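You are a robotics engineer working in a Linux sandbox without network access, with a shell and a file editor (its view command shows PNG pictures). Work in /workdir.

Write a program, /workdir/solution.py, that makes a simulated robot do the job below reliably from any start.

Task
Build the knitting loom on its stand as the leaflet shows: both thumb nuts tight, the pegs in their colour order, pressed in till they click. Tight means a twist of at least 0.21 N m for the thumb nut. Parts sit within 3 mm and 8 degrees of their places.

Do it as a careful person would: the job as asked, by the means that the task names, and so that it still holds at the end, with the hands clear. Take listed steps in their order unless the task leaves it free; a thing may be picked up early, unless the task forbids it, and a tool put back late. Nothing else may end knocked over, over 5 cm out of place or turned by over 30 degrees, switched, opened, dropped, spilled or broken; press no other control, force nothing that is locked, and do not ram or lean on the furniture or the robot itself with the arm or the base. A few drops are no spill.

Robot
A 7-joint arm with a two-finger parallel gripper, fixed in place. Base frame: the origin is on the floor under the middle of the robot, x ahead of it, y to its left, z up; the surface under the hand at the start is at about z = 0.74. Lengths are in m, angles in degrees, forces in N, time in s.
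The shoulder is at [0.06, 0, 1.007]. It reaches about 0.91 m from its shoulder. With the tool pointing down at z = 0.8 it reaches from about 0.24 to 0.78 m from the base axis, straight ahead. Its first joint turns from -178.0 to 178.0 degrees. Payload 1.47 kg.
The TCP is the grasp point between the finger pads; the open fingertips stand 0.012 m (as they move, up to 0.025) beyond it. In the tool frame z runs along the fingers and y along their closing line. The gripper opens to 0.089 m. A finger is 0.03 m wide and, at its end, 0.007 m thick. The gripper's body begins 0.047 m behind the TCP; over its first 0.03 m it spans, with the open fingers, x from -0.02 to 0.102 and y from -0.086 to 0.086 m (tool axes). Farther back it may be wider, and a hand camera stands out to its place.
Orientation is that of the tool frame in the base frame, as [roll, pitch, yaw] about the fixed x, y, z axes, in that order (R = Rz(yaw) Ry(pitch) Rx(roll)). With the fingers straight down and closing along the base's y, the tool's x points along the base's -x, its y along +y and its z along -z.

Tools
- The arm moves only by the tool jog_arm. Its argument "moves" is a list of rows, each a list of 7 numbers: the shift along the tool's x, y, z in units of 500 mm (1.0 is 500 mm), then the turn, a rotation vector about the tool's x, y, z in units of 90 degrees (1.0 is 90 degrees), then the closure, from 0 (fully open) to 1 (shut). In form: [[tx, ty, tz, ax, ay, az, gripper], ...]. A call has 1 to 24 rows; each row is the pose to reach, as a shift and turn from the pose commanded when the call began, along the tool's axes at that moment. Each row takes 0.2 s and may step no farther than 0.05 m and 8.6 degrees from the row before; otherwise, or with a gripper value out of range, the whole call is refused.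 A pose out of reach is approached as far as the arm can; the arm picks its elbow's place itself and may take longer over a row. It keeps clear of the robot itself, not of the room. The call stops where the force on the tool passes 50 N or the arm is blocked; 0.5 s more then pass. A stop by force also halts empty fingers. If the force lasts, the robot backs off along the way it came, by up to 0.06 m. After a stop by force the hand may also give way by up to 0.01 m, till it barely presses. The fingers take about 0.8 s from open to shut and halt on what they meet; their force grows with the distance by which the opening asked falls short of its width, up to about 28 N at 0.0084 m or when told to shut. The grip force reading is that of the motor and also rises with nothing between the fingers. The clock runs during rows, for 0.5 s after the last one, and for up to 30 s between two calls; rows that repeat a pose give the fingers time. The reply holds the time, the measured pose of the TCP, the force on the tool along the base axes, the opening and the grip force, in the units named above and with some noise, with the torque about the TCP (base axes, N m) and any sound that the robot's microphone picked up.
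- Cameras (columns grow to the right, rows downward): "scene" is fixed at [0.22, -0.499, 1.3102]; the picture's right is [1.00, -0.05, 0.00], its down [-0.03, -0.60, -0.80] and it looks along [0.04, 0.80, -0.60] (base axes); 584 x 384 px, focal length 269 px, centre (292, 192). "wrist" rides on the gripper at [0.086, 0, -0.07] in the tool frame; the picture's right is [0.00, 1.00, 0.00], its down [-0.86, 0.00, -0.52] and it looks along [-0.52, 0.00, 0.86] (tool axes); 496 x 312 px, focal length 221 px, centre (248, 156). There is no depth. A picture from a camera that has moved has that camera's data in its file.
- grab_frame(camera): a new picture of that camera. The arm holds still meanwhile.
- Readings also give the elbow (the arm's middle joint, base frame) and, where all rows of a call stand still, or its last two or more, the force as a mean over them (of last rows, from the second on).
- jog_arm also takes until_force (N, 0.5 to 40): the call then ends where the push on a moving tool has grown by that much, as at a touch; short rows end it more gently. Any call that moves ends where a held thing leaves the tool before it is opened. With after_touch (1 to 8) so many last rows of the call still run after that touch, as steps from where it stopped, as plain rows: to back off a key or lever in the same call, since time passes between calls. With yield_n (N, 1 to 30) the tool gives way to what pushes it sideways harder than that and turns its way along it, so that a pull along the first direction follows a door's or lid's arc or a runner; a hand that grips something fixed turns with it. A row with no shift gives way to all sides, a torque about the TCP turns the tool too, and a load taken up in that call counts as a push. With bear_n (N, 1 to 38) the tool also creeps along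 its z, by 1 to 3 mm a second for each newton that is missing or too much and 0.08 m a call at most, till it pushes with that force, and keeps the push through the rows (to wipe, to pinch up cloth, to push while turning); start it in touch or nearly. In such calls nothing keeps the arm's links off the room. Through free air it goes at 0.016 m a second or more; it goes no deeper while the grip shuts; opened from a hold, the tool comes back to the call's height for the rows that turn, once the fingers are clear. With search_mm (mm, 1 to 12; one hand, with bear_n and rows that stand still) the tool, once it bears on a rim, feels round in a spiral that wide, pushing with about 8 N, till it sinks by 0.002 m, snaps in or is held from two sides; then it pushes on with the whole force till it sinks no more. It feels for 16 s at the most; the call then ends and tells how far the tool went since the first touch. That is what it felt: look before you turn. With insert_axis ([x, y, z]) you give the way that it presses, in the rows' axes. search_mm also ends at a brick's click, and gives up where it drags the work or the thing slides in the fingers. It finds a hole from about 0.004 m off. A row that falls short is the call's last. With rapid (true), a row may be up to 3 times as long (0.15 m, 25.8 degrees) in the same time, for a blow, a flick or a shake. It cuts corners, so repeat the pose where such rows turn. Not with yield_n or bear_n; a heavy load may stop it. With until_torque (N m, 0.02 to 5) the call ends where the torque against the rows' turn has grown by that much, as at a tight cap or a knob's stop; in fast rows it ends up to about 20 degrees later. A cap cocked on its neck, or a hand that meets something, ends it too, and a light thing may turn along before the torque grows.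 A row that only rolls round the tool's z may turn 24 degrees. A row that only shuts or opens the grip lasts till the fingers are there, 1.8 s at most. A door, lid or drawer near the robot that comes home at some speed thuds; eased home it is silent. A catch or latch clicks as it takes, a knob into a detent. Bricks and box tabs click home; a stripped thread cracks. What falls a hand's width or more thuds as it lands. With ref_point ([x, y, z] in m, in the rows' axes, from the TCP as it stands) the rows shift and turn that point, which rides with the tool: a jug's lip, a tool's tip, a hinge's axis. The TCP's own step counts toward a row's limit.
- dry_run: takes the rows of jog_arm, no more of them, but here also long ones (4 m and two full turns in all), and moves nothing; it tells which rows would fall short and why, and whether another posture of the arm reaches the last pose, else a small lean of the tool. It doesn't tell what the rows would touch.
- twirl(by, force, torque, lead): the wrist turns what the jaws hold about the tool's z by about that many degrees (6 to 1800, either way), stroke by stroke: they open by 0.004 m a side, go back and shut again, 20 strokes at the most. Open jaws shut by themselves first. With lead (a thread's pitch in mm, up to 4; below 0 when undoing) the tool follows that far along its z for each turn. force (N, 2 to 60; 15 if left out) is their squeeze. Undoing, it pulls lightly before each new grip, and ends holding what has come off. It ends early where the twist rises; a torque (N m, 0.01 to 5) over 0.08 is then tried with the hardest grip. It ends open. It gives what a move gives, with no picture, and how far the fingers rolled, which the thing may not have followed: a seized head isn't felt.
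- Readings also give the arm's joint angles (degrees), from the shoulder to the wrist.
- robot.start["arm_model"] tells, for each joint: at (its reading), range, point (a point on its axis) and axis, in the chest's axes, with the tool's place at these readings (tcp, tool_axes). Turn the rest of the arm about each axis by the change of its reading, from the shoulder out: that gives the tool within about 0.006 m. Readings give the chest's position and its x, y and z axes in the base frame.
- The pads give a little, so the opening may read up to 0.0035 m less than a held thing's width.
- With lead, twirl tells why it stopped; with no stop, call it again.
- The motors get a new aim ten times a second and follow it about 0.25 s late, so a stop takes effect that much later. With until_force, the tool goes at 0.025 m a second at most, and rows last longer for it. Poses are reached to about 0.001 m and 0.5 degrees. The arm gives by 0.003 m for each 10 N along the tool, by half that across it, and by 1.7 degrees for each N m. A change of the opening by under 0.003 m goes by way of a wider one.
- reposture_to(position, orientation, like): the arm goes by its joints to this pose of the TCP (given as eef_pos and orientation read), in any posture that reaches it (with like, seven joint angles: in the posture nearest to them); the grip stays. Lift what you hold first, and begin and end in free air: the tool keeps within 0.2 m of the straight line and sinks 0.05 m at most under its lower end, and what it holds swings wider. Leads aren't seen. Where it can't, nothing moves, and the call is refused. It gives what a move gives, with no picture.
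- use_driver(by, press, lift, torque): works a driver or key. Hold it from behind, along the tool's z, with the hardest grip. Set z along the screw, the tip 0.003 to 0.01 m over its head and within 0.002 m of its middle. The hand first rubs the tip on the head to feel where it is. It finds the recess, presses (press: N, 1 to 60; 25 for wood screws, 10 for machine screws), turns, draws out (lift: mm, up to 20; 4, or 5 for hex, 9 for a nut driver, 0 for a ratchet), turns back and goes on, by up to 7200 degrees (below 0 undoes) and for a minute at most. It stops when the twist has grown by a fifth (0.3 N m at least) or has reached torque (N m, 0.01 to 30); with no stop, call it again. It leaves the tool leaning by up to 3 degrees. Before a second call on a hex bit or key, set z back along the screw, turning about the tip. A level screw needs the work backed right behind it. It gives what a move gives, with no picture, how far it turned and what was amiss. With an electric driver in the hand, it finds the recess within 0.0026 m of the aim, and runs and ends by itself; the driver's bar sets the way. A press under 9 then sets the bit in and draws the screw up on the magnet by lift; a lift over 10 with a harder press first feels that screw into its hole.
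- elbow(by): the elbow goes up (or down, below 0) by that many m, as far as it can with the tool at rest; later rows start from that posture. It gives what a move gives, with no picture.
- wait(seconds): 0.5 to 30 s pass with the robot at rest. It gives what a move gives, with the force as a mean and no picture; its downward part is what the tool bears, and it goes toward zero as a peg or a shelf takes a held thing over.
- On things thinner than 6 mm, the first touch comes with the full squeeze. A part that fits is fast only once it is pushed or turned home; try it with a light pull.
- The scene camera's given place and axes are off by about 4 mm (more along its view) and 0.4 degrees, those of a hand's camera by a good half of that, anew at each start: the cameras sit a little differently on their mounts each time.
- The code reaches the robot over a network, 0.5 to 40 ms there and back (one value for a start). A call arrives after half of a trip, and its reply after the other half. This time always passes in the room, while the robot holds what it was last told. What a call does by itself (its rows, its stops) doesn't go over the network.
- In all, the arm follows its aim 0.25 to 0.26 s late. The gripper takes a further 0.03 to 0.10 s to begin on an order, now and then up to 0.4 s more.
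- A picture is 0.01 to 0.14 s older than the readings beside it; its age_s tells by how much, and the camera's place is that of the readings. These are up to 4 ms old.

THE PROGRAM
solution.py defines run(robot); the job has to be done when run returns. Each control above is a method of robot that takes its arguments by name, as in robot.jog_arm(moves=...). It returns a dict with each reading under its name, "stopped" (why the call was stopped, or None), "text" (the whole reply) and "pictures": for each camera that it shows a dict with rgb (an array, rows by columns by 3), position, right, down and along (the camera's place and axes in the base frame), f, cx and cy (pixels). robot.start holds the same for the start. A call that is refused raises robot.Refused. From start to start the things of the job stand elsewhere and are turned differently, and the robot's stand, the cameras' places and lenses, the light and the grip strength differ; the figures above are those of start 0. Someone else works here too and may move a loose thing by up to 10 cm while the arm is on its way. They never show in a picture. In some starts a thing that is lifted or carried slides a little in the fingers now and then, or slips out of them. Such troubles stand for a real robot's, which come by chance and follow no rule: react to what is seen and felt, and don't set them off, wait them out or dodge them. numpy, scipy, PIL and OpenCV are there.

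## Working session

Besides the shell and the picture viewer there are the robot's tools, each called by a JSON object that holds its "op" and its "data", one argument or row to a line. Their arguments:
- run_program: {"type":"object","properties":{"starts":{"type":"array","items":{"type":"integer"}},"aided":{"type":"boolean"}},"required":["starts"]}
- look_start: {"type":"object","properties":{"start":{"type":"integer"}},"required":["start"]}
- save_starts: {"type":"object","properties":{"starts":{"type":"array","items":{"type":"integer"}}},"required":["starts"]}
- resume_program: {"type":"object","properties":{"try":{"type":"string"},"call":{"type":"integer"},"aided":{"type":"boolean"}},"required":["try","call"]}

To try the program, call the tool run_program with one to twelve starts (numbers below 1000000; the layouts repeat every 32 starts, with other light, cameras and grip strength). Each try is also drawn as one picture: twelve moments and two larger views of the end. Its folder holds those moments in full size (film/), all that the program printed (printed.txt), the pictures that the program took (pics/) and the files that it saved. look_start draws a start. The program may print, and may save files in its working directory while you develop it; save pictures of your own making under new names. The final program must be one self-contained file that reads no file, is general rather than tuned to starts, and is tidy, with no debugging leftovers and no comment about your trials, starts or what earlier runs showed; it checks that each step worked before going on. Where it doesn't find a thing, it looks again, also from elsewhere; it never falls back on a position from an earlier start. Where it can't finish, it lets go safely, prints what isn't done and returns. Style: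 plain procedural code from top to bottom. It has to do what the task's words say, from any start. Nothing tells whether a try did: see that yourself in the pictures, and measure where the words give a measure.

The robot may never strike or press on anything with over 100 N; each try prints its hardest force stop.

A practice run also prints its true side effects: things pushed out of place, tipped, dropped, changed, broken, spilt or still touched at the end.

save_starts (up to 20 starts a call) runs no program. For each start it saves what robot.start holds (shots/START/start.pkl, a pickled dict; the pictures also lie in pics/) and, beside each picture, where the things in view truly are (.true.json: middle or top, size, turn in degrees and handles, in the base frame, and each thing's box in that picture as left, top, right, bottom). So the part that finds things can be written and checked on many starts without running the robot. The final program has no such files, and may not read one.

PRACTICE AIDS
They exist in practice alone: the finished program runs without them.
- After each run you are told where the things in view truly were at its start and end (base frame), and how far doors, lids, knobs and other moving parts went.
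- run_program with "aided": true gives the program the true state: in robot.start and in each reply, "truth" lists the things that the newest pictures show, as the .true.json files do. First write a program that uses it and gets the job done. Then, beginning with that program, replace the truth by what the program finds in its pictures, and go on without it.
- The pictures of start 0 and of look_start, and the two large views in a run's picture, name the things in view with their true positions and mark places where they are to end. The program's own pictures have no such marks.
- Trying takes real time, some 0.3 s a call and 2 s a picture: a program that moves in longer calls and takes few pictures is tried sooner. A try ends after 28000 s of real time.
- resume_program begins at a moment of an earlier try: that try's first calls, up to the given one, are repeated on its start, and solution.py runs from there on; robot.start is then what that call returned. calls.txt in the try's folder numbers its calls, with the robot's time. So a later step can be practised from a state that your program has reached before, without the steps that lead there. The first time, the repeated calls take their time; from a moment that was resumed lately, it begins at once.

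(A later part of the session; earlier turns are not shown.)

```bash
cd /workdir && cat src/f_find.py
```

```text
# ---------------------------------------------------------------- finding the parts

def chroma(rgb):
    """Log red over green, and log green over blue."""
    return -np.diff(np.log(rgb + 6))


def balance_white(views):
    """Takes the camera's colour cast from the mat, which is too dark to be overexposed."""
    mat = placed(ROOM["board"], grid(np.arange(-0.29, 0.15, 0.01), np.arange(-0.12, -0.04, 0.01), [MAT_TOP]))
    seen = [sample(view["rgb"], project(view, mat[shows(view, mat)])) for view in views]
    red, yellow = np.median(chroma(np.vstack(seen)), 0) - MAT_CHROMA
    ROOM["gains"] = np.exp([-red, 0, yellow]).astype(np.float32)


def ramp(value, low, high):
    return np.clip((value - low) / (high - low), 0, 1).astype(np.float32)


def true_colours(rgb):
    """A picture without its cast. An overexposed channel is raised to what it would be on white, wood or yellow."""
    r, g, b = np.moveaxis(rgb * ROOM["gains"], -1, 0)
    over_r, over_g, over_b = np.moveaxis(ramp(rgb, 238, 250), -1, 0)
    g = g + over_g * np.maximum(b - g, 0)
    warmth = np.clip((g + 6) / (b + 6), 1, 1.5) ** (0.55 * (1 - over_b))
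    g = g + over_g * np.maximum(r / warmth - g, 0)
    return np.dstack([r + over_r * np.maximum(g * warmth - r, 0), g, b + over_b * np.maximum(g - b, 0)])


def prepared(view):
    """The view from its true place, with a soft mask for each of the kit's colours."""
    rgb = cv2.GaussianBlur(true_colours(view["rgb"]), None, 0.5)
    red, yellow = np.moveaxis(chroma(rgb), -1, 0)
    gold = ramp(yellow - 1.2 * np.abs(red), 0.17, 0.31)
    ruddy = ramp(red - 0.75 * yellow, -0.01, 0.05)
    cores = {"pink": ramp(red - 1.5 * yellow, 0.09, 0.25), "yellow": gold,
             "teal": ramp(0.7 * np.clip(yellow, 0, 0.2) - red, 0.06, 0.17),
             "wood": ramp(yellow, 0.14, 0.24) * (1 - ruddy) * (1 - gold),
             "brown": ramp(red, 0.12, 0.20) * ramp(yellow, 0.03, 0.10) * ruddy}
    r, g, b = np.moveaxis(rgb, -1, 0)
    masks, clipped = {}, ramp(view["rgb"].max(2), 238, 250)
    for name, strength in (("pink", r - g), ("teal", g - r), ("yellow", r - b), ("wood", r - b), ("brown", r - g)):
        # An edge lies where the colour has half its strength, whatever the brightness behind it.
        edge = ramp(strength / np.maximum(cv2.dilate(strength, np.ones((5, 5))), 4), 0.25, 0.7)
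        others = np.minimum(sum(core for other, core in cores.items() if other != name), 1)
        mask = np.minimum(edge, np.maximum(cores[name], cv2.dilate(cores[name], np.ones((3, 3))) * (1 - others)))
        highlights = clipped * (1 - others) * cv2.morphologyEx(mask, cv2.MORPH_CLOSE, np.ones((7, 7)))
        masks[name] = np.maximum(mask, highlights)
    pixels = np.dstack(np.meshgrid(*map(np.arange, red.shape[::-1])))
    glare = cv2.dilate(ramp(view["rgb"][..., :2].min(2), 238, 250), np.ones((3, 3)))
    return dict(remounted(view, ROOM["mount"]), masks=masks, glare=glare, steep=rays(view, pixels)[..., 2] < -0.47)


def rounded(x, y, corner, heights):
    """Points around a rounded rectangle at some heights."""
    angles = np.radians(np.arange(7.5, 360, 15))
    around = np.stack([np.cos(angles), np.sin(angles)], 1)
    outline = corner * around + np.sign(around) * [x - corner, y - corner]
    return np.array([[*point, z] for z in heights for point in outline])


@functools.lru_cache
def convex_pieces(kind):
    """A thing's shape as sets of points with convex hulls."""
    if kind in SPACE:
        return [rounded(SPACE[kind], SPACE[kind], SPACE[kind], [-0.015, 0.025])]
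    if kind == "stand":
        return [rounded(0.13, 0.075, 0.035, [-0.002, -0.010])]
    if kind == "stand top":
        return [rounded(0.128, 0.073, 0.033, [0])]
    if kind == "page":
        return [grid([-0.21, 0.21], [0, 0.12], [0])]
    if kind == "panel":
        return [rounded(0.13, 0.075, 0.035, [0]) * PANEL_SCALE]
    if kind == "board":
        return ([rounded(0.06, 0.012, 0, [MAT_TOP, RACK_TOP]) + [0.23, v, 0] for v in RACK_ROWS]
                + [rounded(0.003, 0.003, 0.003, [MAT_TOP, RACK_TOP]) + [side * 0.105, -0.095, 0] for side in (-1, 1)])
    if kind == "ring":
        edges = np.stack([rounded(r, r, r, [z]) for r in (0.041, 0.069) for z in (0, RING_HEIGHT)], 1)
        return ([np.vstack([edges[k - 1], edges[k]]) for k in range(24)]
                + [rounded(0.03, 0.014, 0.014, [0, RING_HEIGHT]) + [side * 0.09, 0, 0] for side in (-1, 1)])
    return [np.vstack([rounded(r, r, r, [z]) for z, r in piece]) for piece in PROFILE[kind]]


def silhouette(view, thing, corner=(0, 0), size=None, fine=1):
    """The share of each pixel of a window that a thing covers."""
    size = size or view["open"].shape[::-1]
    image = np.zeros((size[1] * fine, size[0] * fine), np.uint8)
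    for piece in convex_pieces(thing["kind"]):
        pixels = ((project(view, placed(thing, piece)) - corner + 0.5) * fine - 0.5) * 16
        if np.abs(pixels).max() < 1e5:
            cv2.fillConvexPoly(image, cv2.convexHull(np.round(pixels).astype(np.int32)), 255, shift=4)
    return cv2.resize(image, size, interpolation=cv2.INTER_AREA).astype(np.float32) / 255


def evidence(view, colour, known, corner=(0, 0), size=None):
    """A colour's mask in a window, and how much each pixel counts: little where something else may be in front."""
    size = size or view["open"].shape[::-1]
    window = np.s_[corner[1]:corner[1] + size[1], corner[0]:corner[0] + size[0]]
    masks = {name: mask[window] for name, mask in view["masks"].items()}
    other = np.minimum(sum(mask for name, mask in masks.items() if name not in (colour, "brown")), 1)
    mask, weight = masks[colour], view["open"][window] * (1 - 0.8 * other)
    if colour == "brown":
        weight = view["open"][window] * (1 - cv2.dilate(other, np.ones((3, 3))))
    if colour == "yellow":  # In the shade, yellow takes on the colour of wood.
        mask, weight = np.minimum(mask + masks["wood"], 1), weight * (1 - 0.85 * view["glare"][window])
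    for thing in known:
        if colour in (thing["colour"], "brown"):
            weight = weight * (1 - cv2.dilate(silhouette(view, thing, corner, size), np.ones((5, 5))))
        elif (colour, thing["colour"]) == ("yellow", "wood"):
            weight = weight * (1 - cv2.dilate(silhouette(view, thing, corner, size), np.ones((5, 5))) * masks["wood"])
    return mask, weight


def windows(thing, views, known, most=6):
    """For the views that show a thing best: the view, a window around it, and the evidence in there."""
    found = []
    for view in views:
        pixels = project(view, placed(thing, np.vstack(convex_pieces(thing["kind"]))))
        low = np.maximum(pixels.min(0) - 12, 0).astype(int).tolist()
        size = tuple((np.minimum(pixels.max(0) + 13, view["open"].shape[::-1]).astype(int) - low).tolist())
        if min(size) > 20 and np.linalg.norm(view["position"] - thing["p"]) < 0.45:
            worth = sample(view["open"], project(view, middle(thing) + 0.6 * (placed(thing, convex_pieces(thing["kind"])[0]) - middle(thing)))).mean()
            found.append((worth / np.linalg.norm(view["position"] - thing["p"]), view, low, size))
    found.sort(key=lambda entry: -entry[0])
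    return [(view, low, size, *evidence(view, thing["colour"], known, low, size)) for _, view, low, size in found[:most]]


def pivoted(thing, change):
    """A pose nudged about the thing's middle."""
    moved = nudged(thing, change)
    return dict(moved, p=moved["p"] + middle(thing) + change[:3] - middle(moved))


def gap_below(part, bodies):
    """How far a part hangs over what would carry it."""
    points = placed(part, np.vstack(convex_pieces(part["kind"])))
    return min(distance(body, points).min() for body in bodies)


def fit_outline(thing, seen, freedom, blurs=(2.5, 2.5, 1.2, 1.2, 0.7, 0.7), floors=()):
    """Moves a thing so that its outline meets its colour's mask, and so that it touches the floors.

    freedom holds the likely shifts (m) and turns (radians) along the base axes."""
    steps = np.array([0.0005] * 3 + [0.0005 / LENGTH.get(thing["kind"], 0.2) * 2] * 3)
    change = np.zeros(6)
    for blur in blurs:
        poses = [pivoted(thing, change + step) for step in np.vstack([np.zeros(6), np.diag(steps)])]
        normal, pull = np.diag(1.0 / np.square(freedom)), -change / np.square(freedom)
        for view, corner, size, mask, weight in seen:
            drawn = [silhouette(view, pose, corner, size, 4) for pose in poses]
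            counted = weight * cv2.dilate(drawn[0], np.ones((int(3 * blur) * 2 + 1,) * 2))
            misfits = np.array([cv2.GaussianBlur((mask - image) * counted, None, blur).ravel() for image in drawn])
            slopes = (misfits[0] - misfits[1:]) / steps[:, None]
            normal, pull = normal + 4 * slopes @ slopes.T, pull + 4 * slopes @ misfits[0]
        if floors:
            gaps = np.array([gap_below(pose, floors) for pose in poses]) / 0.00015
            slopes = (gaps[0] - gaps[1:]) / steps
            normal, pull = normal + np.outer(slopes, slopes), pull + slopes * gaps[0]
        change = change + np.clip(np.linalg.solve(normal, pull), -10 * steps, 10 * steps)
    return pivoted(thing, change)


def agreement(thing, seen):
    """How well a thing's outline and the masks agree, from 0 to 1, and in how many views' worth it shows."""
    both = either = shown = 0.0
    for view, corner, size, mask, weight in seen:
        drawn = silhouette(view, thing, corner, size, 2)
        counted = weight * cv2.dilate(drawn, np.ones((9, 9)))
        both += (np.minimum(drawn, mask) * counted).sum()
        either += (np.maximum(drawn, mask) * counted).sum()
        pixels = project(view, placed(thing, np.vstack(convex_pieces(thing["kind"])))).astype(np.float32)
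        shown += (drawn * weight).sum() / cv2.contourArea(cv2.convexHull(pixels))
    return both / max(either, 1), shown


def guess_pose(kind, colour, seed, seen):
    """The pose near a point that best covers the colour's masks, by trial."""
    rng = np.random.default_rng(0)
    length, radius = LENGTH[kind], max(r for piece in PROFILE[kind] for _, r in piece)
    heights, radii = np.vstack(PROFILE[kind]).T
    along = np.linspace(0.001, length - 0.001, 24)
    inside = np.interp(along, heights, radii)[:, None] * 0.8 * turn(UP, 137.5 * np.arange(24))[:, 0]
    inside[:, 2] = along - length / 2
    axes = rng.normal(size=(1500, 3)) * np.repeat([[1, 1, 1], [1, 1, 0.05], [0, 0, 1]], 500, 0)
    centres = seed + rng.normal(size=(1500, 3)) * 0.006
    for scatter in (1, 0.6, 0.3, 0):
        points = centres[:, None] + inside @ axes_along(axes).transpose(0, 2, 1)
        score = 0
        for view, corner, _, mask, weight in seen:
            slant = np.radians(angle(axes, seed - view["position"]))
            area = 1.6 * radius * length * np.sin(slant) + 3 * radius ** 2 * np.abs(np.cos(slant))
            score = score + area * sample((mask - 0.5) * weight, project(view, points) - corner).mean(1)
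        best = np.repeat(np.argsort(-score)[:30], 20)
        centres = centres[best] + rng.normal(size=(600, 3)) * 0.003 * scatter
        axes = unit(unit(axes[best]) + rng.normal(size=(600, 3)) * 0.2 * scatter)
    return [{"kind": kind, "colour": colour, "built": False, "p": centres[0] - axis * length / 2, "R": axes_along(axis)}
            for axis in (axes[0], -axes[0])[:1 if kind == "sleeve" else 2]]


def supports():
    """What a loose part may rest on."""
    return furniture() + [body for part in PARTS if part["kind"] == "ring" for body in part_solids(part)]


def floor_under(points):
    """The height of the table, the mat or the stand under each point."""
    heights = np.full(len(points), ROOM["board"]["p"][2])
    for body in furniture():
        if body["floor"]:
            over = distance(body, points * [1, 1, 0] + body["p"][2] * UP) < 0
            heights[over] = np.maximum(heights[over], body["p"][2] + body["half"][2])
    return heights


def standing(part, spot):
    """The poses in which a part may stand on a spot: upright, and a nut also upside down."""
    poses = [dict(part, p=spot, R=np.eye(3))]
    return poses + [dict(part, p=spot + LENGTH["nut"] * UP, R=axes_along(-UP))] * (part["kind"] == "nut")


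def in_holes(peg):
    """The poses of a peg in the holes of the racks and the ring."""
    holders = [(ROOM["board"], RACK_HOLES)] + [(part, PEG_HOLES) for part in PARTS if part["kind"] == "ring"]
    return [dict(peg, p=p, R=holder["R"], entry=PIN_DEPTH)
            for holder, holes in holders for p in placed(holder, holes - PIN_DEPTH * UP)]


def settled(part, seen):
    """A part that stands on an end or in a hole, for all the pictures tell, is set so. Gives it and its merit."""
    if part["kind"] == "sleeve" and part["R"][2, 2] < 0:
        part = dict(part, p=placed(part, [0, 0, LENGTH["sleeve"]]), R=axes_along(-part["R"][:, 2]))
    options = [(part, agreement(part, seen)[0])]
    if abs(part["R"][2, 2]) > 0.75:
        for pose in standing(part, np.r_[middle(part)[:2], floor_under(middle(part)[None])[0]]):
            pose = fit_outline(pose, seen, [0.005, 0.005] + [1e-6] * 4, (2.0, 1.0, 0.7, 0.7))
            options.append((pose, agreement(pose, seen)[0] + 0.03))
    if part["kind"] == "peg":
        options += [(pose, agreement(pose, seen)[0] + 0.08) for pose in in_holes(part)
                    if np.linalg.norm(middle(pose) - middle(part)) < 0.02]
    DEBUG.append((part["kind"], [round(o[1], 3) for o in options])) #dev
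    part, merit = max(options, key=lambda option: option[1])
    rival = max((other for pose, other in options if pose["R"][2, 2] * part["R"][2, 2] < -0.5), default=0)
    return dict(part, unsure=part["kind"] == "nut" and rival > merit - 0.04), merit


def likely_points(views, layers):
    """The points over the table where most of the views show a colour."""
    board, step = ROOM["board"], 0.003
    corner, size, heights = [-0.52, -0.21], (335, 190), np.arange(0.006, 0.11, 0.007)
    total = np.zeros((len(heights), size[1], size[0], 2), np.float32)
    for view, layer in zip(views, layers):
        for k, height in enumerate(heights):
            total[k] += flatten(view, layer, board, [*corner, height], step, size)
    k, i, j = np.nonzero(total[..., 0] > 0.3 * (total[..., 1] + 0.7))
    points = placed(board, np.stack([corner[0] + step * j, corner[1] + step * i, heights[k]], 1))
    x, _, ahead = within(ROOM["page"], points).T
    low = np.min([distance(body, points) for body in supports()], 0) < 0.045
    return points[low & ((ahead > 0.004) | (np.abs(x) > 0.21))]


def colour_layers(views, colour):
    """For each view, what speaks for a colour that no known thing explains, and what the view can tell at all."""
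    layers = []
    for view in views:
        weight = evidence(view, colour, fixtures() + PARTS)[1]
        printed = silhouette(view, dict(ROOM["page"], kind="page"))
        layer = np.dstack([view["masks"][colour] * weight * (1 - 0.6 * printed), view["open"] * np.maximum(weight, 0.5)])
        layers.append(cv2.GaussianBlur(layer, None, 2) * view["steep"][..., None])
    return layers


def missing(colour):
    """The kinds of part of a colour of which fewer are known than the kit has."""
    kit = {"wood": {"sleeve": 2}, "yellow": {"peg": 4, "nut": 2}}.get(colour, {"peg": 4})
    return [kind for kind, count in kit.items() if sum(p["kind"] == kind and p["colour"] == colour for p in PARTS) < count]


def fixtures():
    return [dict(ROOM["board"], kind="board", colour="wood")]


def others_than(part):
    """What may be taken for a part, or hide it."""
    top = [dict(ROOM["stand"], kind="stand top", colour=part["colour"])] * int(middle(part)[2] < ROOM["stand"]["p"][2])
    return fixtures() + top + [other for other in PARTS if other is not part]


def part_near(seed, colour, views):
    """The missing part that best explains a colour near a point, its merit, and in how many views' worth it shows."""
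    space = {"kind": "space", "colour": colour, "p": seed - 0.007 * UP, "R": np.eye(3)}
    seen = windows(space, views, others_than(space))
    floors = [body for body in supports() if distance(body, seed[None])[0] < 0.06]
    if not seen or not floors:
        return None, 0, 0
    fits = [fit_outline(pose, seen, [0.02] * 3 + [1] * 3, (2.5, 2.0, 1.2), floors)
            for kind in missing(colour) for pose in guess_pose(kind, colour, seed, seen)]
    part = max(fits, key=lambda pose: agreement(pose, seen)[0])
    part, merit = settled(fit_outline(part, seen, [0.02] * 3 + [1] * 3, (1.2, 0.7, 0.7), floors), seen)
    doubled = any(distance(body, middle(part)[None])[0] < 0.003 for other in PARTS for body in part_solids(other))
    return part, 0 if doubled else merit, agreement(part, seen)[1]


def find_parts(views, visited):
    """Adds to PARTS the missing pegs, nuts and sleeves that match the views. Gives the doubtful places.

    At the places that were visited for a close look, a fair match will do."""
    places = []
    for colour in ("pink", "teal", "wood", "yellow"):
        if not missing(colour):
            continue
        layers = colour_layers(views, colour)
        points, doubtful = likely_points(views, layers), []
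        for _ in range(12):
            votes = sum(sample(layer, project(view, points)) for view, layer in zip(views, layers))
            share = votes[:, 0] / (votes[:, 1] + 0.7)
            if not missing(colour) or share.max(initial=0) < 0.3:
                break
            seed = points[share.argmax()]
            points = points[(share > 0.3) & (np.linalg.norm(points - seed, axis=1) > 0.012)]
            part, merit, shown = part_near(seed, colour, views)
            DEBUG.append((colour, part and part["kind"], share.max(), merit, shown, part)) #dev
            if merit > 0.8 and shown > 1.4 and not part["unsure"]:
                PARTS.append(part)
                layers = colour_layers(views, colour)
            elif merit > 0.4:
                doubtful.append((merit, part))
                points = points[np.linalg.norm(points - middle(part), axis=1) > 0.02]
        for _, part in sorted(doubtful, key=lambda entry: -entry[0]):
            merit, shown = agreement(part, windows(part, views, others_than(part)))
            looked = any(np.linalg.norm(middle(part) - point) < 0.03 for point in visited)
            needed = (0.62 if looked else 0.76 + part["unsure"]) + 0.08 * (colour == "wood")
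            if part["kind"] in missing(colour) and merit > needed and shown > 1.1:
                PARTS.append(part)
            elif missing(colour) and not looked:
                places.append((merit, middle(part)))
    return [place for _, place in sorted(places, key=lambda entry: -entry[0])]
DEBUG=[] #dev


def ring_in_sight(view, ring):
    holes = placed(ring, PEG_HOLES)
    return (sample(view["open"], project(view, holes)) * (np.linalg.norm(holes - view["position"], axis=1) < 0.4)).any()


def fit_holes(ring, views, freedom):
    """The ring's pose from the empty peg holes in the views, and how many of them were seen."""
    start, count = ring, 0
    pegs = [within(ring, part["p"]) for part in PARTS if part["built"] and part["kind"] == "peg"]
    empty = PEG_HOLES[[all(np.linalg.norm((peg - hole)[:2]) > 0.012 for peg in pegs) for hole in PEG_HOLES]]
    for tolerance in (0.008, 0.003):
        pairs = [(view, *pair_up(view, find_holes(view, ring, [0, 0, RING_HEIGHT], 0.075), ring, empty, tolerance))
                 for view in views if len(empty) and ring_in_sight(view, ring)]

        def misfit(change):
            holes = [project(view, placed(nudged(start, change), points)) - pixels for view, points, pixels in pairs]
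            return np.concatenate([0.2 * change / freedom, *(x.ravel() for x in holes)])

        ring = nudged(start, least_squares(misfit, np.zeros(6), loss="soft_l1", f_scale=0.3, x_scale=freedom).x)
        count = sum(len(points) for _, points, _ in pairs)
    return ring, count


def find_ring(views, height):
    """Adds the ring to PARTS if the views show it with its top near that height: twelve holes and two arms."""
    board = ROOM["board"]
    best, ring = 5.5, None
    for view in views:
        centre = within(board, on_plane(view, view["centre"], board["p"])) + [0, 0, height]
        seen = on_plane(view, find_holes(view, board, centre, 0.16), placed(board, centre))
        pose, count = match_pattern(seen, PEG_HOLES, np.arange(0, 30, 3), 0.006) if len(seen) > 5 else (None, 0)
        if count > best:
            best, ring = count, dict(pose, kind="ring", colour="wood", built=False)
    if ring is None:
        return
    ring = fit_holes(ring, views, np.array([0.01] * 3 + [0.1] * 3))[0]
    options = [dict(ring, R=ring["R"] @ turn(UP, 30 * k)) for k in range(6)]
    seen = windows(dict(ring, kind="ring space"), views, fixtures())
    PARTS.append(max(options, key=lambda option: agreement(option, seen)[0]))


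def fit_stand(views, freedom=0.02):
    """The stand's pose from its outline, how well that matches, and in how many views' worth it shows."""
    stand = dict(ROOM["stand"], kind="stand", colour="brown")
    for blurs in ((5, 5, 2.5), (1.2, 0.7, 0.7)):
        seen = windows(stand, views, PARTS, 4)
        stand = fit_outline(stand, seen, [freedom, freedom, 1e-6, 1e-6, 1e-6, 10 * freedom], blurs)
    return stand, *agreement(stand, seen)


def read_leaflet(views):
    """Finds the leaflet by its view from above, and reads each hole's colour there. Tells whether it could."""
    page = page_at(0, 0.183, 0, 0)
    shifts = grid(np.arange(-0.15, 0.22, 0.003), np.arange(-0.015, 0.016, 0.005), [0]) @ ROOM["board"]["R"].T
    rims = [placed(page, PANEL_AT + rounded(0.13 + more, 0.075 + more, 0.035 + more, [0]) * PANEL_SCALE)
            for more in (-0.008, 0.008)]
    inner, outer = (sum(sample(view["masks"]["brown"], project(view, rim + shifts[:, None])).mean(1) for view in views)
                    for rim in rims)
    panel = {"kind": "panel", "colour": "brown", "p": placed(page, PANEL_AT) + shifts[(inner - outer).argmax()], "R": page["R"]}
    views = [view for view in views if sample(view["open"], project(view, placed(panel, convex_pieces("panel")[0]))).min() > 0.5]
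    if not views:
        return False
    panel = fit_outline(panel, windows(panel, views, []), [0.02, 0.02, 0.002, 1e-6, 1e-6, 0.05])
    spots = placed(panel, PEG_HOLES * [PANEL_SCALE, PANEL_SCALE, 0])
    plan = np.full(12, "yellow")
    for colour in ("pink", "teal"):
        strength = np.mean([sample(cv2.blur(view["masks"][colour], (3, 3)), project(view, spots)) for view in views], 0)
        order = np.argsort(-strength)
        DEBUG.append(strength[order[3:5]]) #dev
        if strength[order[3]] < 2 * strength[order[4]] + 0.05:
            return False
        plan[order[:4]] = colour
    ROOM.update(plan=plan.tolist(), page={"p": placed(panel, -PANEL_AT), "R": panel["R"], "doubt": 0.003})
    return True
```

```bash
cd /workdir && cat src/h_plan.py
```

```text
# ---------------------------------------------------------------- planning

def pad_point(lean, bite):
    """Where a leaning part's axis passes, from the middle of the fingertips, if a pad's corner goes bite beyond it."""
    side, ahead = -np.sign(lean) * np.cos(np.radians(lean)).round(6), abs(np.sin(np.radians(lean)))
    inset = bite / (abs(side) + ahead)
    return np.array([np.sign(side) * (PAD_HALF - inset), 0, -inset])


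@functools.lru_cache
def holds(kind, fine=False):
    """Ways to hold a part: its pose in the tool's axes, the grip's width, and a cost."""
    if kind == "ring":
        poses = [(turn([0, 1, 0], 180) @ turn(UP, 90 * side - around), side, around)
                 for around in (90, 75, 105, 60, 120) for side in (-1, 1)]
        return [{"p": np.array([0, -0.055 * side, reach_of_tips(0.031) + 0.002]), "R": R, "width": 0.031,
                 "span": 0.036, "lean": 0, "cost": abs(around - 90)} for R, side, around in poses]
    along = np.arange(0, LENGTH[kind], 0.0005)
    radii = np.interp(along, *np.vstack(PROFILE[kind]).T)
    span = 2 * radii.max()
    found = [{"p": (reach_of_tips(span) + height) * UP, "R": turn([0, 1, 0], 180), "width": span, "span": span,
              "lean": 0, "cost": 8 * k} for k, height in enumerate(TIPS_AT[kind])]
    heights = np.arange(0.012, LENGTH[kind] - 0.003, 0.002) if fine else GRIP_AT[kind]
    grips = [(lean, pad_point(lean, bite), height) for lean in LEANS for bite in (0.009, 0.0045) for height in heights]
    if kind == "nut":
        grips += [(lean, np.array([x, 0, -0.0035]), 0.0095) for lean in [0, *LEANS] for x in (0, -0.008, 0.008)]
        grips += [(lean, np.array([x, 0, -0.0035]), 0.007) for lean in LEANS if abs(lean) > 90 for x in (-0.011, 0.011)]
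    if kind == "peg":
        grips += [(lean, -depth * UP, PEG_HEAD) for lean in (10, -10, 20, -20) for depth in (0.005, 0.02)]
    for lean, point, height in grips:
        R = turn([0, 1, 0], 180 + lean)
        x, _, z = (point + np.outer(along - height, R[:, 2])).T
        inside = np.minimum(PAD_HALF - np.abs(x), -z)
        surely, maybe = (radii[inside > margin].max(initial=0) for margin in (0.0015, -0.0015))
        if surely > 0.37 * span and maybe - surely < 0.0002:
            contact = 0.0005 * np.sum((inside > 0) & (radii > surely - 0.0002))
            cost = 15 + 0.2 * min(abs(lean), 180 - abs(lean)) + 1500 * max(0.015 - contact, 0)
            found.append({"p": point + reach_of_tips(2 * surely) * UP - height * R[:, 2], "R": R, "width": 2 * surely,
                          "span": span, "lean": lean, "cost": cost})
    for lean, side in itertools.product((45, 60, 90, 120, 135), (-1, 1)):  # by both ends, as the part lies
        R = turn([0, 1, 0], 90 + lean) @ axes_along([0, side, 0.05 * (kind == "peg")])
        point = pad_point(lean, 0.3 * span) + reach_of_tips(LENGTH[kind]) * UP
        found.append({"p": point - LENGTH[kind] / 2 * R[:, 2], "R": R, "width": LENGTH[kind], "span": LENGTH[kind],
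                      "lean": 90, "cost": 70})
    return found


def symmetries(part):
    """The sets of axes that leave a part as it is."""
    if part["kind"] == "ring":
        return part["R"] @ turn(UP, [0, 180])
    axes = ROOM["stand"]["R"] if part["R"][2, 2] > 0.99999 else axes_along(part["R"][:, 2])
    axes = axes @ turn(UP, np.arange(0, 360, 15))
    return np.vstack([axes, axes @ turn([1, 0, 0], 180)]) if part["kind"] == "sleeve" else axes


def failed_at(p, R):
    """Which of some tool poses are much like one that has failed."""
    alike = np.zeros(len(p), bool)
    for place, axes in ROOM.get("failed", []):
        alike |= (np.linalg.norm(p - place, axis=1) < 0.004) & ((R * axes).sum((1, 2)) > 2.96)
    return alike


def in_reach(p, R):
    return np.linalg.norm(p - 0.25 * R[:, :, 2] - ARM["points"][0], axis=1) < WRIST_REACH


def stances(part, options, bodies, gap, slide=False):
    """For each hold, the best pose for the hand to take or leave a part in, with a free way in.

    That way comes from above, or it slides in along the fingers, as under the ring."""
    turns, rise = symmetries(part), 0.09 if slide else part.get("rise", 0.06)
    which = np.repeat(np.arange(len(options)), len(turns))
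    R = np.vstack([turns @ hold["R"].T for hold in options])
    centres = np.array([middle(dict(hold, kind=part["kind"])) for hold in options])
    p = middle(part) - np.einsum("nij,nj->ni", R, centres[which])
    way = unit(UP - R[:, :, 1] * R[:, 2:, 1])
    spans, widths = np.array([[hold["span"], hold["width"]] for hold in options]).round(3)[which].T
    steep = (R[:, 2, 2] < (-0.12 if slide else -0.3)) & (np.abs(R[:, 2, 1]) < 0.55)
    room = np.where(steep & in_reach(p, R) & ~failed_at(p, R), 0.008, 0.0)
    if slide:
        way = unit(0.15 * way - R[:, :, 2])
        for lift in (0.015, 0.03, 0.05, 0.07):
            drawn_out = sweep_of(part_balls(part) * [1, 1, 1, 0.8], part["p"] + lift * way, part["R"])
            room[clearance(drawn_out, bodies) < 0] = 0
    for openings, lifts in ((spans + gap, (0, 0.01, 0.025, *[0.05] * slide, rise)), (widths, (0, 0.015))):
        for opening, lift in itertools.product(np.unique(openings), lifts):
            k = np.flatnonzero((openings == opening) & (room > 0.15 * gap))
            if len(k):
                shapes = spread(hand(round(opening, 3)), p[k] + lift * way[k], R[k])
                room[k] = np.minimum(room[k], clearance(shapes, bodies, 0.008))
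    k = np.flatnonzero(room > 0.15 * gap)
    best = [{"cost": np.inf}] * len(options)
    if len(k) == 0:
        return best
    low, fine = posture(p[k], R[k])
    high, also = solve(p[k] + rise * way[k], R[k], low, 6)
    fine &= also & (np.abs(high - low).max(1) < 45) & (arm_clearance(low, hand(0.02)[-8:], bodies) > 0.008)
    costs = (0.3 * np.maximum(awkwardness(low), awkwardness(high)) + 4000 * (0.008 - room[k])
             + 1.2 * angle(way[k], UP) + 0.03 * np.abs(high - NOW["q"]).max(1))
    for i, j in zip(np.flatnonzero(fine), k[fine]):
        if costs[i] < best[which[j]]["cost"]:
            best[which[j]] = {"cost": costs[i], "p": p[j], "R": R[j], "way": rise * way[j], "q": high[i],
                              "hold": options[which[j]], "opening": spans[j] + gap}
    return best


def leaving(place, options, bodies):
    """The stances for leaving a part at a place.

    Where the loom is cramped, the fingers open less, and let go of a peg when it is half way in."""
    found = stances(place, options, bodies, LEAVE_GAP)
    wanting = [k for k, stance in enumerate(found) if "hold" not in stance]
    if wanting and place["built"]:
        short = PIN_DEPTH / 2 * (place["kind"] == "peg")
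        place = dict(place, p=place["p"] + short * UP, rise=place["rise"] - short)
        for k, stance in zip(wanting, stances(place, [options[k] for k in wanting], bodies, NARROW_GAP)):
            found[k] = dict(stance, cost=stance["cost"] + 60, cramped=True)
    return found


def loom_places(kind, colour):
    """Where the parts of a kind and colour belong. "entry" is how far over its seat a part meets the rod or hole."""
    stand, sleeve = ROOM["stand"], LENGTH["sleeve"]
    if kind == "peg":
        ring = next((part for part in PARTS if part["kind"] == "ring" and part["built"]), loom_places("ring", "wood")[0])
        entry, points = PIN_DEPTH, placed(ring, PEG_HOLES[np.array(ROOM["plan"]) == colour] - PIN_DEPTH * UP)
    else:
        height = {"sleeve": 0, "ring": sleeve, "nut": sleeve + RING_HEIGHT}[kind]
        offsets = [0] if kind == "ring" else [-ROD_OFFSET, ROD_OFFSET]
        entry, points = ROD_LENGTH - height, placed(stand, [[offset, 0, height] for offset in offsets])
    return [{"kind": kind, "colour": colour, "built": True, "p": p, "R": stand["R"], "entry": entry,
             "rise": 0.055 if kind == "peg" else entry + 0.015, "number": k} for k, p in enumerate(points)]


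def vacant(kind, colour):
    return [place for place in loom_places(kind, colour) if not any(
        part["built"] and part["kind"] == kind and np.linalg.norm(part["p"] - place["p"]) < 0.012 for part in PARTS)]


def loose(kind=None, colour=None):
    return [part for part in PARTS if not part["built"] and kind in (None, part["kind"]) and colour in (None, part["colour"])]


def room_around(points, bodies):
    return clearance(balls(points, 0)[:, None], bodies, 0.08)


def rack_places(part):
    """The handiest free holes in the racks, where a peg can be stood up."""
    points = placed(ROOM["board"], RACK_HOLES)
    room = room_around(points, [body for other in PARTS for body in part_solids(other)])
    worth = room - 0.3 * np.abs(np.linalg.norm(points - ARM["points"][0], axis=1) - 0.55)
    return [dict(part, p=points[k] - PIN_DEPTH * UP, R=np.eye(3), entry=PIN_DEPTH)
            for k in np.argsort(-worth) if room[k] > 0.012][:5] * (part["kind"] == "peg")


def rest_places(part, steady=True):
    """Poses, standing and lying, for a part on the two roomiest level spots. A peg isn't steady on its pin."""
    size = 0.125 if part["kind"] == "ring" else 0.035
    points = placed(ROOM["board"], grid(np.arange(-0.42, 0.43, 0.02), np.arange(-0.11, 0.14, 0.02), [0]))
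    points[:, 2] = floor_under(points)
    rims = (points[:, None] + min(size, 0.06) * turn(UP, np.arange(0, 360, 45))[:, 0]).reshape(-1, 3)
    level = np.abs(floor_under(rims) - rims[:, 2]).reshape(-1, 8).max(1) < 0.001
    bodies = [body for body in obstacles(NOW["held"] and part) if body["p"][2] + body["half"][2] > ROOM["board"]["p"][2] + 0.015]
    room = clearance(balls(points + 0.01 * UP, size)[:, None], bodies, 0.06)
    worth = room - 0.2 * np.abs(np.linalg.norm(points - ARM["points"][0], axis=1) - 0.55) - 0.4 * near_edge(points)
    worth[~level | (room < 0)] = -np.inf
    places = []
    for slant in (0, 45):
        spot, out = points[worth.argmax()], outward(points[worth.argmax()])
        if worth.max() == -np.inf:
            break
        worth[np.linalg.norm(points - spot, axis=1) < 0.07] = -np.inf
        if part["kind"] == "ring":
            places.append(dict(part, p=spot))
            continue
        centre = spot + np.vstack(PROFILE[part["kind"]])[:, 1].max() * UP
        places += standing(part, spot) * (part["kind"] != "peg" or not steady)
        places += [dict(part, p=centre - axis * LENGTH[part["kind"]] / 2, R=axes_along(axis))
                   for axis in turn(UP, slant + np.arange(0, 360, 90)) @ out]
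    return [dict(place, entry=0) for place in places]


def lies_flat(part):
    rim = part["p"] + 0.014 * turn(UP, np.arange(0, 360, 45))[:, 0]
    return part["R"][2, 2] > 0.999 and np.abs(floor_under(rim) - part["p"][2]).max() < 0.002


def place_costs(places, options):
    """What it costs to leave or take a part at each of the places with each of the holds."""
    costs = np.zeros((len(places), len(options)))
    for place, row in zip(places, costs):
        row += [stance["cost"] for stance in leaving(place, options, obstacles())]
        if place["built"]:
            row += [LEAN_COST[place["kind"]] if hold["lean"] else 0 for hold in options]
        elif place["R"][2, 2] < 0.5:
            row += 30
    return costs


def can_take(part, bodies, gap, fine=False):
    return min(stance["cost"] for stance in stances(part, holds(part["kind"], fine), bodies, gap)) < np.inf


def plan(parts, goals):
    """The first move of the cheapest chain that brings one of the parts to a goal, by way of rests if need be."""
    kind, best = parts[0]["kind"], None
    for tier, gap in enumerate((WIDE_GAP, WIDE_GAP, NARROW_GAP, NARROW_GAP)):
        options, slide = [hold for hold in holds(kind) if hold["lean"] == 0 or tier > 0], tier == 3
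        if gap == NARROW_GAP:
            usable = sum((stances(part, holds(kind, True), obstacles(part), gap, slide) for part in parts), [])
            options += [stance["hold"] for stance in sorted(usable, key=lambda s: s["cost"])[:30] if "hold" in stance]
        takes = [stances(part, options, obstacles(part), gap, slide) for part in parts]
        extra = np.array([hold["cost"] for hold in options]) + MOVE_COST
        first = np.array([[stance["cost"] for stance in row] for row in takes]) + extra + 4000 * (WIDE_GAP - gap)
        if first.min() == np.inf or not goals:
            continue
        places, costs = [], np.zeros((0, len(options)))
        for stage, more in enumerate((goals, rack_places(parts[0]), rest_places(parts[0]))[:3 if tier else 1]):
            places, costs = places + more, np.vstack([costs, place_costs(more, options)])
            ahead = np.r_[np.zeros(len(goals)), np.full(len(places) - len(goals), np.inf)]
            for _ in range(3):
                ahead = np.minimum(ahead, (costs + extra + (costs + ahead[:, None]).min(0)).min(1))
            totals = first[:, None] + costs + ahead[:, None]
            for part, total in zip(parts, totals):
                if kind == "nut" and goals[0]["built"] and not lies_flat(part):
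                    total[:len(goals)] = np.inf
            i, j, k = np.unravel_index(totals.argmin(), totals.shape)
            if totals.min() < (best["cost"] if best else np.inf):
                best = {"cost": totals.min(), "part": parts[i], "take": takes[i][k], "goal": places[j]}
            if best and best["cost"] < GOOD_ENOUGH * (1, 1.6, 3)[stage]:
                return best
    return best


def sweep_of(shape, points, R):
    return spread(shape, points, np.tile(R, (len(points), 1, 1)))


@functools.lru_cache
def push_styles():
    """Groups of ways to push along x, the best first: the fingers' opening, the tool's axes and their costs.

    Fingers that stand a little apart guide a round end between them; shut ones get into more corners."""
    tilts = np.vstack([[0, 0], grid([8, 15, 22, 30, 38, 45, 60, 75], np.arange(0, 360, 45))])
    axes = np.vstack([turn(turn(UP, toward)[:, 1], tilt) @ turn([0, 1, 0], 180) @ turn(UP, np.arange(0, 360, 45))
                      for tilt, toward in tilts])
    tilt, facing = angle(axes[:, :, 2], -UP), np.degrees(np.arccos(np.abs(axes[:, 0]).max(1).clip(0, 1)))
    costs = 0.4 * tilt + 0.8 * facing
    grooved = (np.abs(axes[:, 1, 1]) > 0.999) & (tilt < 35)
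    groups = np.array_split([k for k in np.argsort(costs) if facing[k] < 46], 12)
    return [(PUSH_OPENING, axes[grooved], costs[grooved])] + [(0.0, axes[k], costs[k] + 15) for k in groups]


def first_touch(shapes, way, shape):
    """How far each row of balls can go along a way before it meets a shape."""
    along = shape[:, :3] @ way - shapes[..., :3] @ way[:, None]
    across = sum((shape[:, :3] @ side - shapes[..., :3] @ side[:, None]) ** 2 for side in (UP, np.cross(UP, way)))
    overlap = (shape[:, 3] + shapes[..., 3:]) ** 2 - across
    return np.where(overlap > 0, along - np.sqrt(np.abs(overlap)), 1.0).min((1, 2))


def push_path(part, spot, way, length, bodies):
    """The best way for the fingers to shove a spot of a part that far along a level way, or None."""
    frame, floor = np.stack([way, np.cross(UP, way), UP], 1), floor_under(middle(part)[None])[0]
    offsets = grid([0], np.arange(-0.009, 0.01, 0.0015), (0.0015, 0.0035, 0.0055, 0.0077, 0.010))
    skin = sweep_of(part_balls(part), part["p"][None], part["R"])[0] + [0, 0, 0, 0.0025]
    stops = np.vstack([[[0, 0], [1, 0]], grid([0, 1], [1, 0.5, 0.2]), grid(np.arange(1, 9) / 9, [0])])
    for opening, axes, costs in push_styles():
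        shape = hand(opening)
        tips = shape[:, 2] > reach_of_tips(opening) - 0.0125
        R, offset = np.repeat(frame @ axes, len(offsets), 0), np.tile(offsets, (len(axes), 1))
        p = spot + offset @ frame.T - reach_of_tips(opening) * R[:, :, 2]
        p[:, 2] = floor + offset[:, 2] - (R[:, 2] @ shape[tips, :3].T - shape[tips, 3]).min(1)
        p += np.outer(first_touch(spread(shape[tips], p, R), way, skin), way)
        slack = first_touch(spread(hand(0.0)[tips], p, R), way, skin - [0, 0, 0, 0.006])
        shift, entry = np.outer(length + slack - 0.003, way), -0.07 * R[:, :, 2]
        room = np.where((slack < 0.025) & in_reach(p, R) & ~failed_at(p, R), 0.006, 0)
        for stride, (pushed, lifted) in [*zip((7, 7), stops), *zip(itertools.repeat(1), stops)]:
            k = np.flatnonzero(room >= 0.002)
            shapes = spread(shape[::-stride], (p + pushed * shift + lifted * entry)[k], R[k])
            room[k] = np.minimum(room[k], clearance(shapes, bodies + part_solids(part) * int(pushed == 0), 0.006))
        costs = np.repeat(costs, len(offsets)) + 5000 * (offset[:, 2] - room) + 500 * np.abs(offset[:, 1])
        k = np.where(room < 0.002, np.inf, costs).reshape(len(axes), -1).argmin(1) + len(offsets) * np.arange(len(axes))
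        k = k[room[k] >= 0.002]
        if len(k) == 0:
            continue
        q, fine = posture(p[k] + entry[k], R[k])
        for end in (p[k], p[k] + shift[k]):
            there, reached = solve(end, R[k], q, 10)
            fine &= reached & (np.abs(there - q).max(1) < 60) & (arm_clearance(there, shape[-8:], bodies) > 0.008)
        costs = np.where(fine, costs[k] + 0.3 * awkwardness(q) + 600 * length, np.inf)
        if fine.any():
            best = k[costs.argmin()]
            return {"cost": costs.min(), "part": part, "opening": opening, "p": p[best], "R": R[best],
                    "q": q[costs.argmin()], "way": entry[best], "shift": shift[best],
                    "swept": sweep_of(shape, p[best] + stops @ [shift[best], entry[best]], R[best])}


def shoved(part, share, shift):
    """Where a part comes to lie if shoved at that share of its length: an end swings round the other one."""
    if share == 0.5:
        return dict(part, p=part["p"] + shift)
    length = LENGTH[part["kind"]]
    axis = unit(part["R"][:, 2] * length * (2 * share - 1) + shift) * np.sign(share - 0.5)
    return dict(part, p=placed(part, [0, 0, share * length]) + shift - share * length * axis, R=axes_along(axis))


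def plan_push(part, bodies, later):
    """The best straight push past the bodies toward where a part can be gripped amid the later ones, or None."""
    yaws = np.r_[bearing(ROOM["board"]["R"][:, 0]) + np.arange(0, 360, 45), bearing(part["R"][:, 2]) + np.arange(0, 360, 90)]
    slim, pushes = part_balls(part) * [1, 1, 1, 0.6], []
    for shares in ([0.5], [0.15, 0.85])[:1 if part["kind"] in ("ring", "nut") else 2]:
        for share, way in itertools.product(shares, turn(UP, yaws)[:, :, 0]):
            spot = part["p"] + 2 * share * (middle(part) - part["p"])
            lengths = np.arange(0, 0.17, 0.01) if share == 0.5 else np.arange(0, 0.04, 0.005)
            poses = [shoved(part, share, length * way) for length in lengths]
            gaps = clearance(spread(slim, *(np.array([pose[key] for pose in poses]) for key in "pR")), bodies)
            free = np.minimum.accumulate(gaps) > min(gaps[0], 0) - 0.001
            free &= within(ROOM["board"], spot + np.outer(lengths, way))[:, 1] > -0.135
            if not free[2] or push_path(part, spot, way, lengths[2], bodies) is None:
                continue
            first = next((k for k in range(1, free.sum()) if can_take(poses[k], later, WIDE_GAP, share != 0.5)), None)
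            for done in (1, 0.6, 0.3) if first else ():
                whole = lengths[min(first + 1, free.sum() - 1)]
                push, shift = push_path(part, spot, way, done * whole, bodies), done * whole * way
                if push:
                    push["after"] = shoved(part, share, shift) #dev
                    ends = done == 1 or push_path(shoved(part, share, shift), spot + shift, way, (1 - done) * whole, bodies)
                    pushes.append(dict(push, cost=push["cost"] + 200 * (1 - done) + (0 if ends else 300)))
                    break
        if pushes:
            return min(pushes, key=lambda push: push["cost"])


def plan_aside(part, swept):
    """A move that takes a part to a rest out of the way of some balls, or None."""
    rests = [place for place in rack_places(part) + rest_places(part)
             if clearance(swept, part_solids(place)).min() > 0.012]
    return plan([part], rests)


def plan_freeing(part, later):
    """A push or a move of a neighbour that helps to get at a part, or None."""
    fixed = obstacles(*loose())
    stance = min(stances(part, holds(part["kind"], True), later, NARROW_GAP), key=lambda stance: stance["cost"])
    if "hold" in stance:
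        swept = sweep_of(hand(round(stance["opening"], 3)), stance["p"] + np.outer([0, 0.2, 0.5, 1], stance["way"]), stance["R"])
    else:
        push = plan_push(part, obstacles(part), later)
        if push:
            return push
        push = plan_push(part, fixed, later)
        if push is None:
            return None
        shares = np.linspace(0, 1, len(push["swept"]))
        lane = sweep_of(part_balls(part), part["p"] + np.outer(shares, push["shift"]), part["R"])
        swept = np.concatenate([push["swept"], lane], 1)
    others = [other for other in loose() if other is not part]
    for gap, k in sorted((clearance(swept, part_solids(other)).min(), k) for k, other in enumerate(others)):
        move = gap < 0.01 and (plan_aside(others[k], swept) or plan_push(others[k], obstacles(others[k]), later))
        if move:
            return move
```

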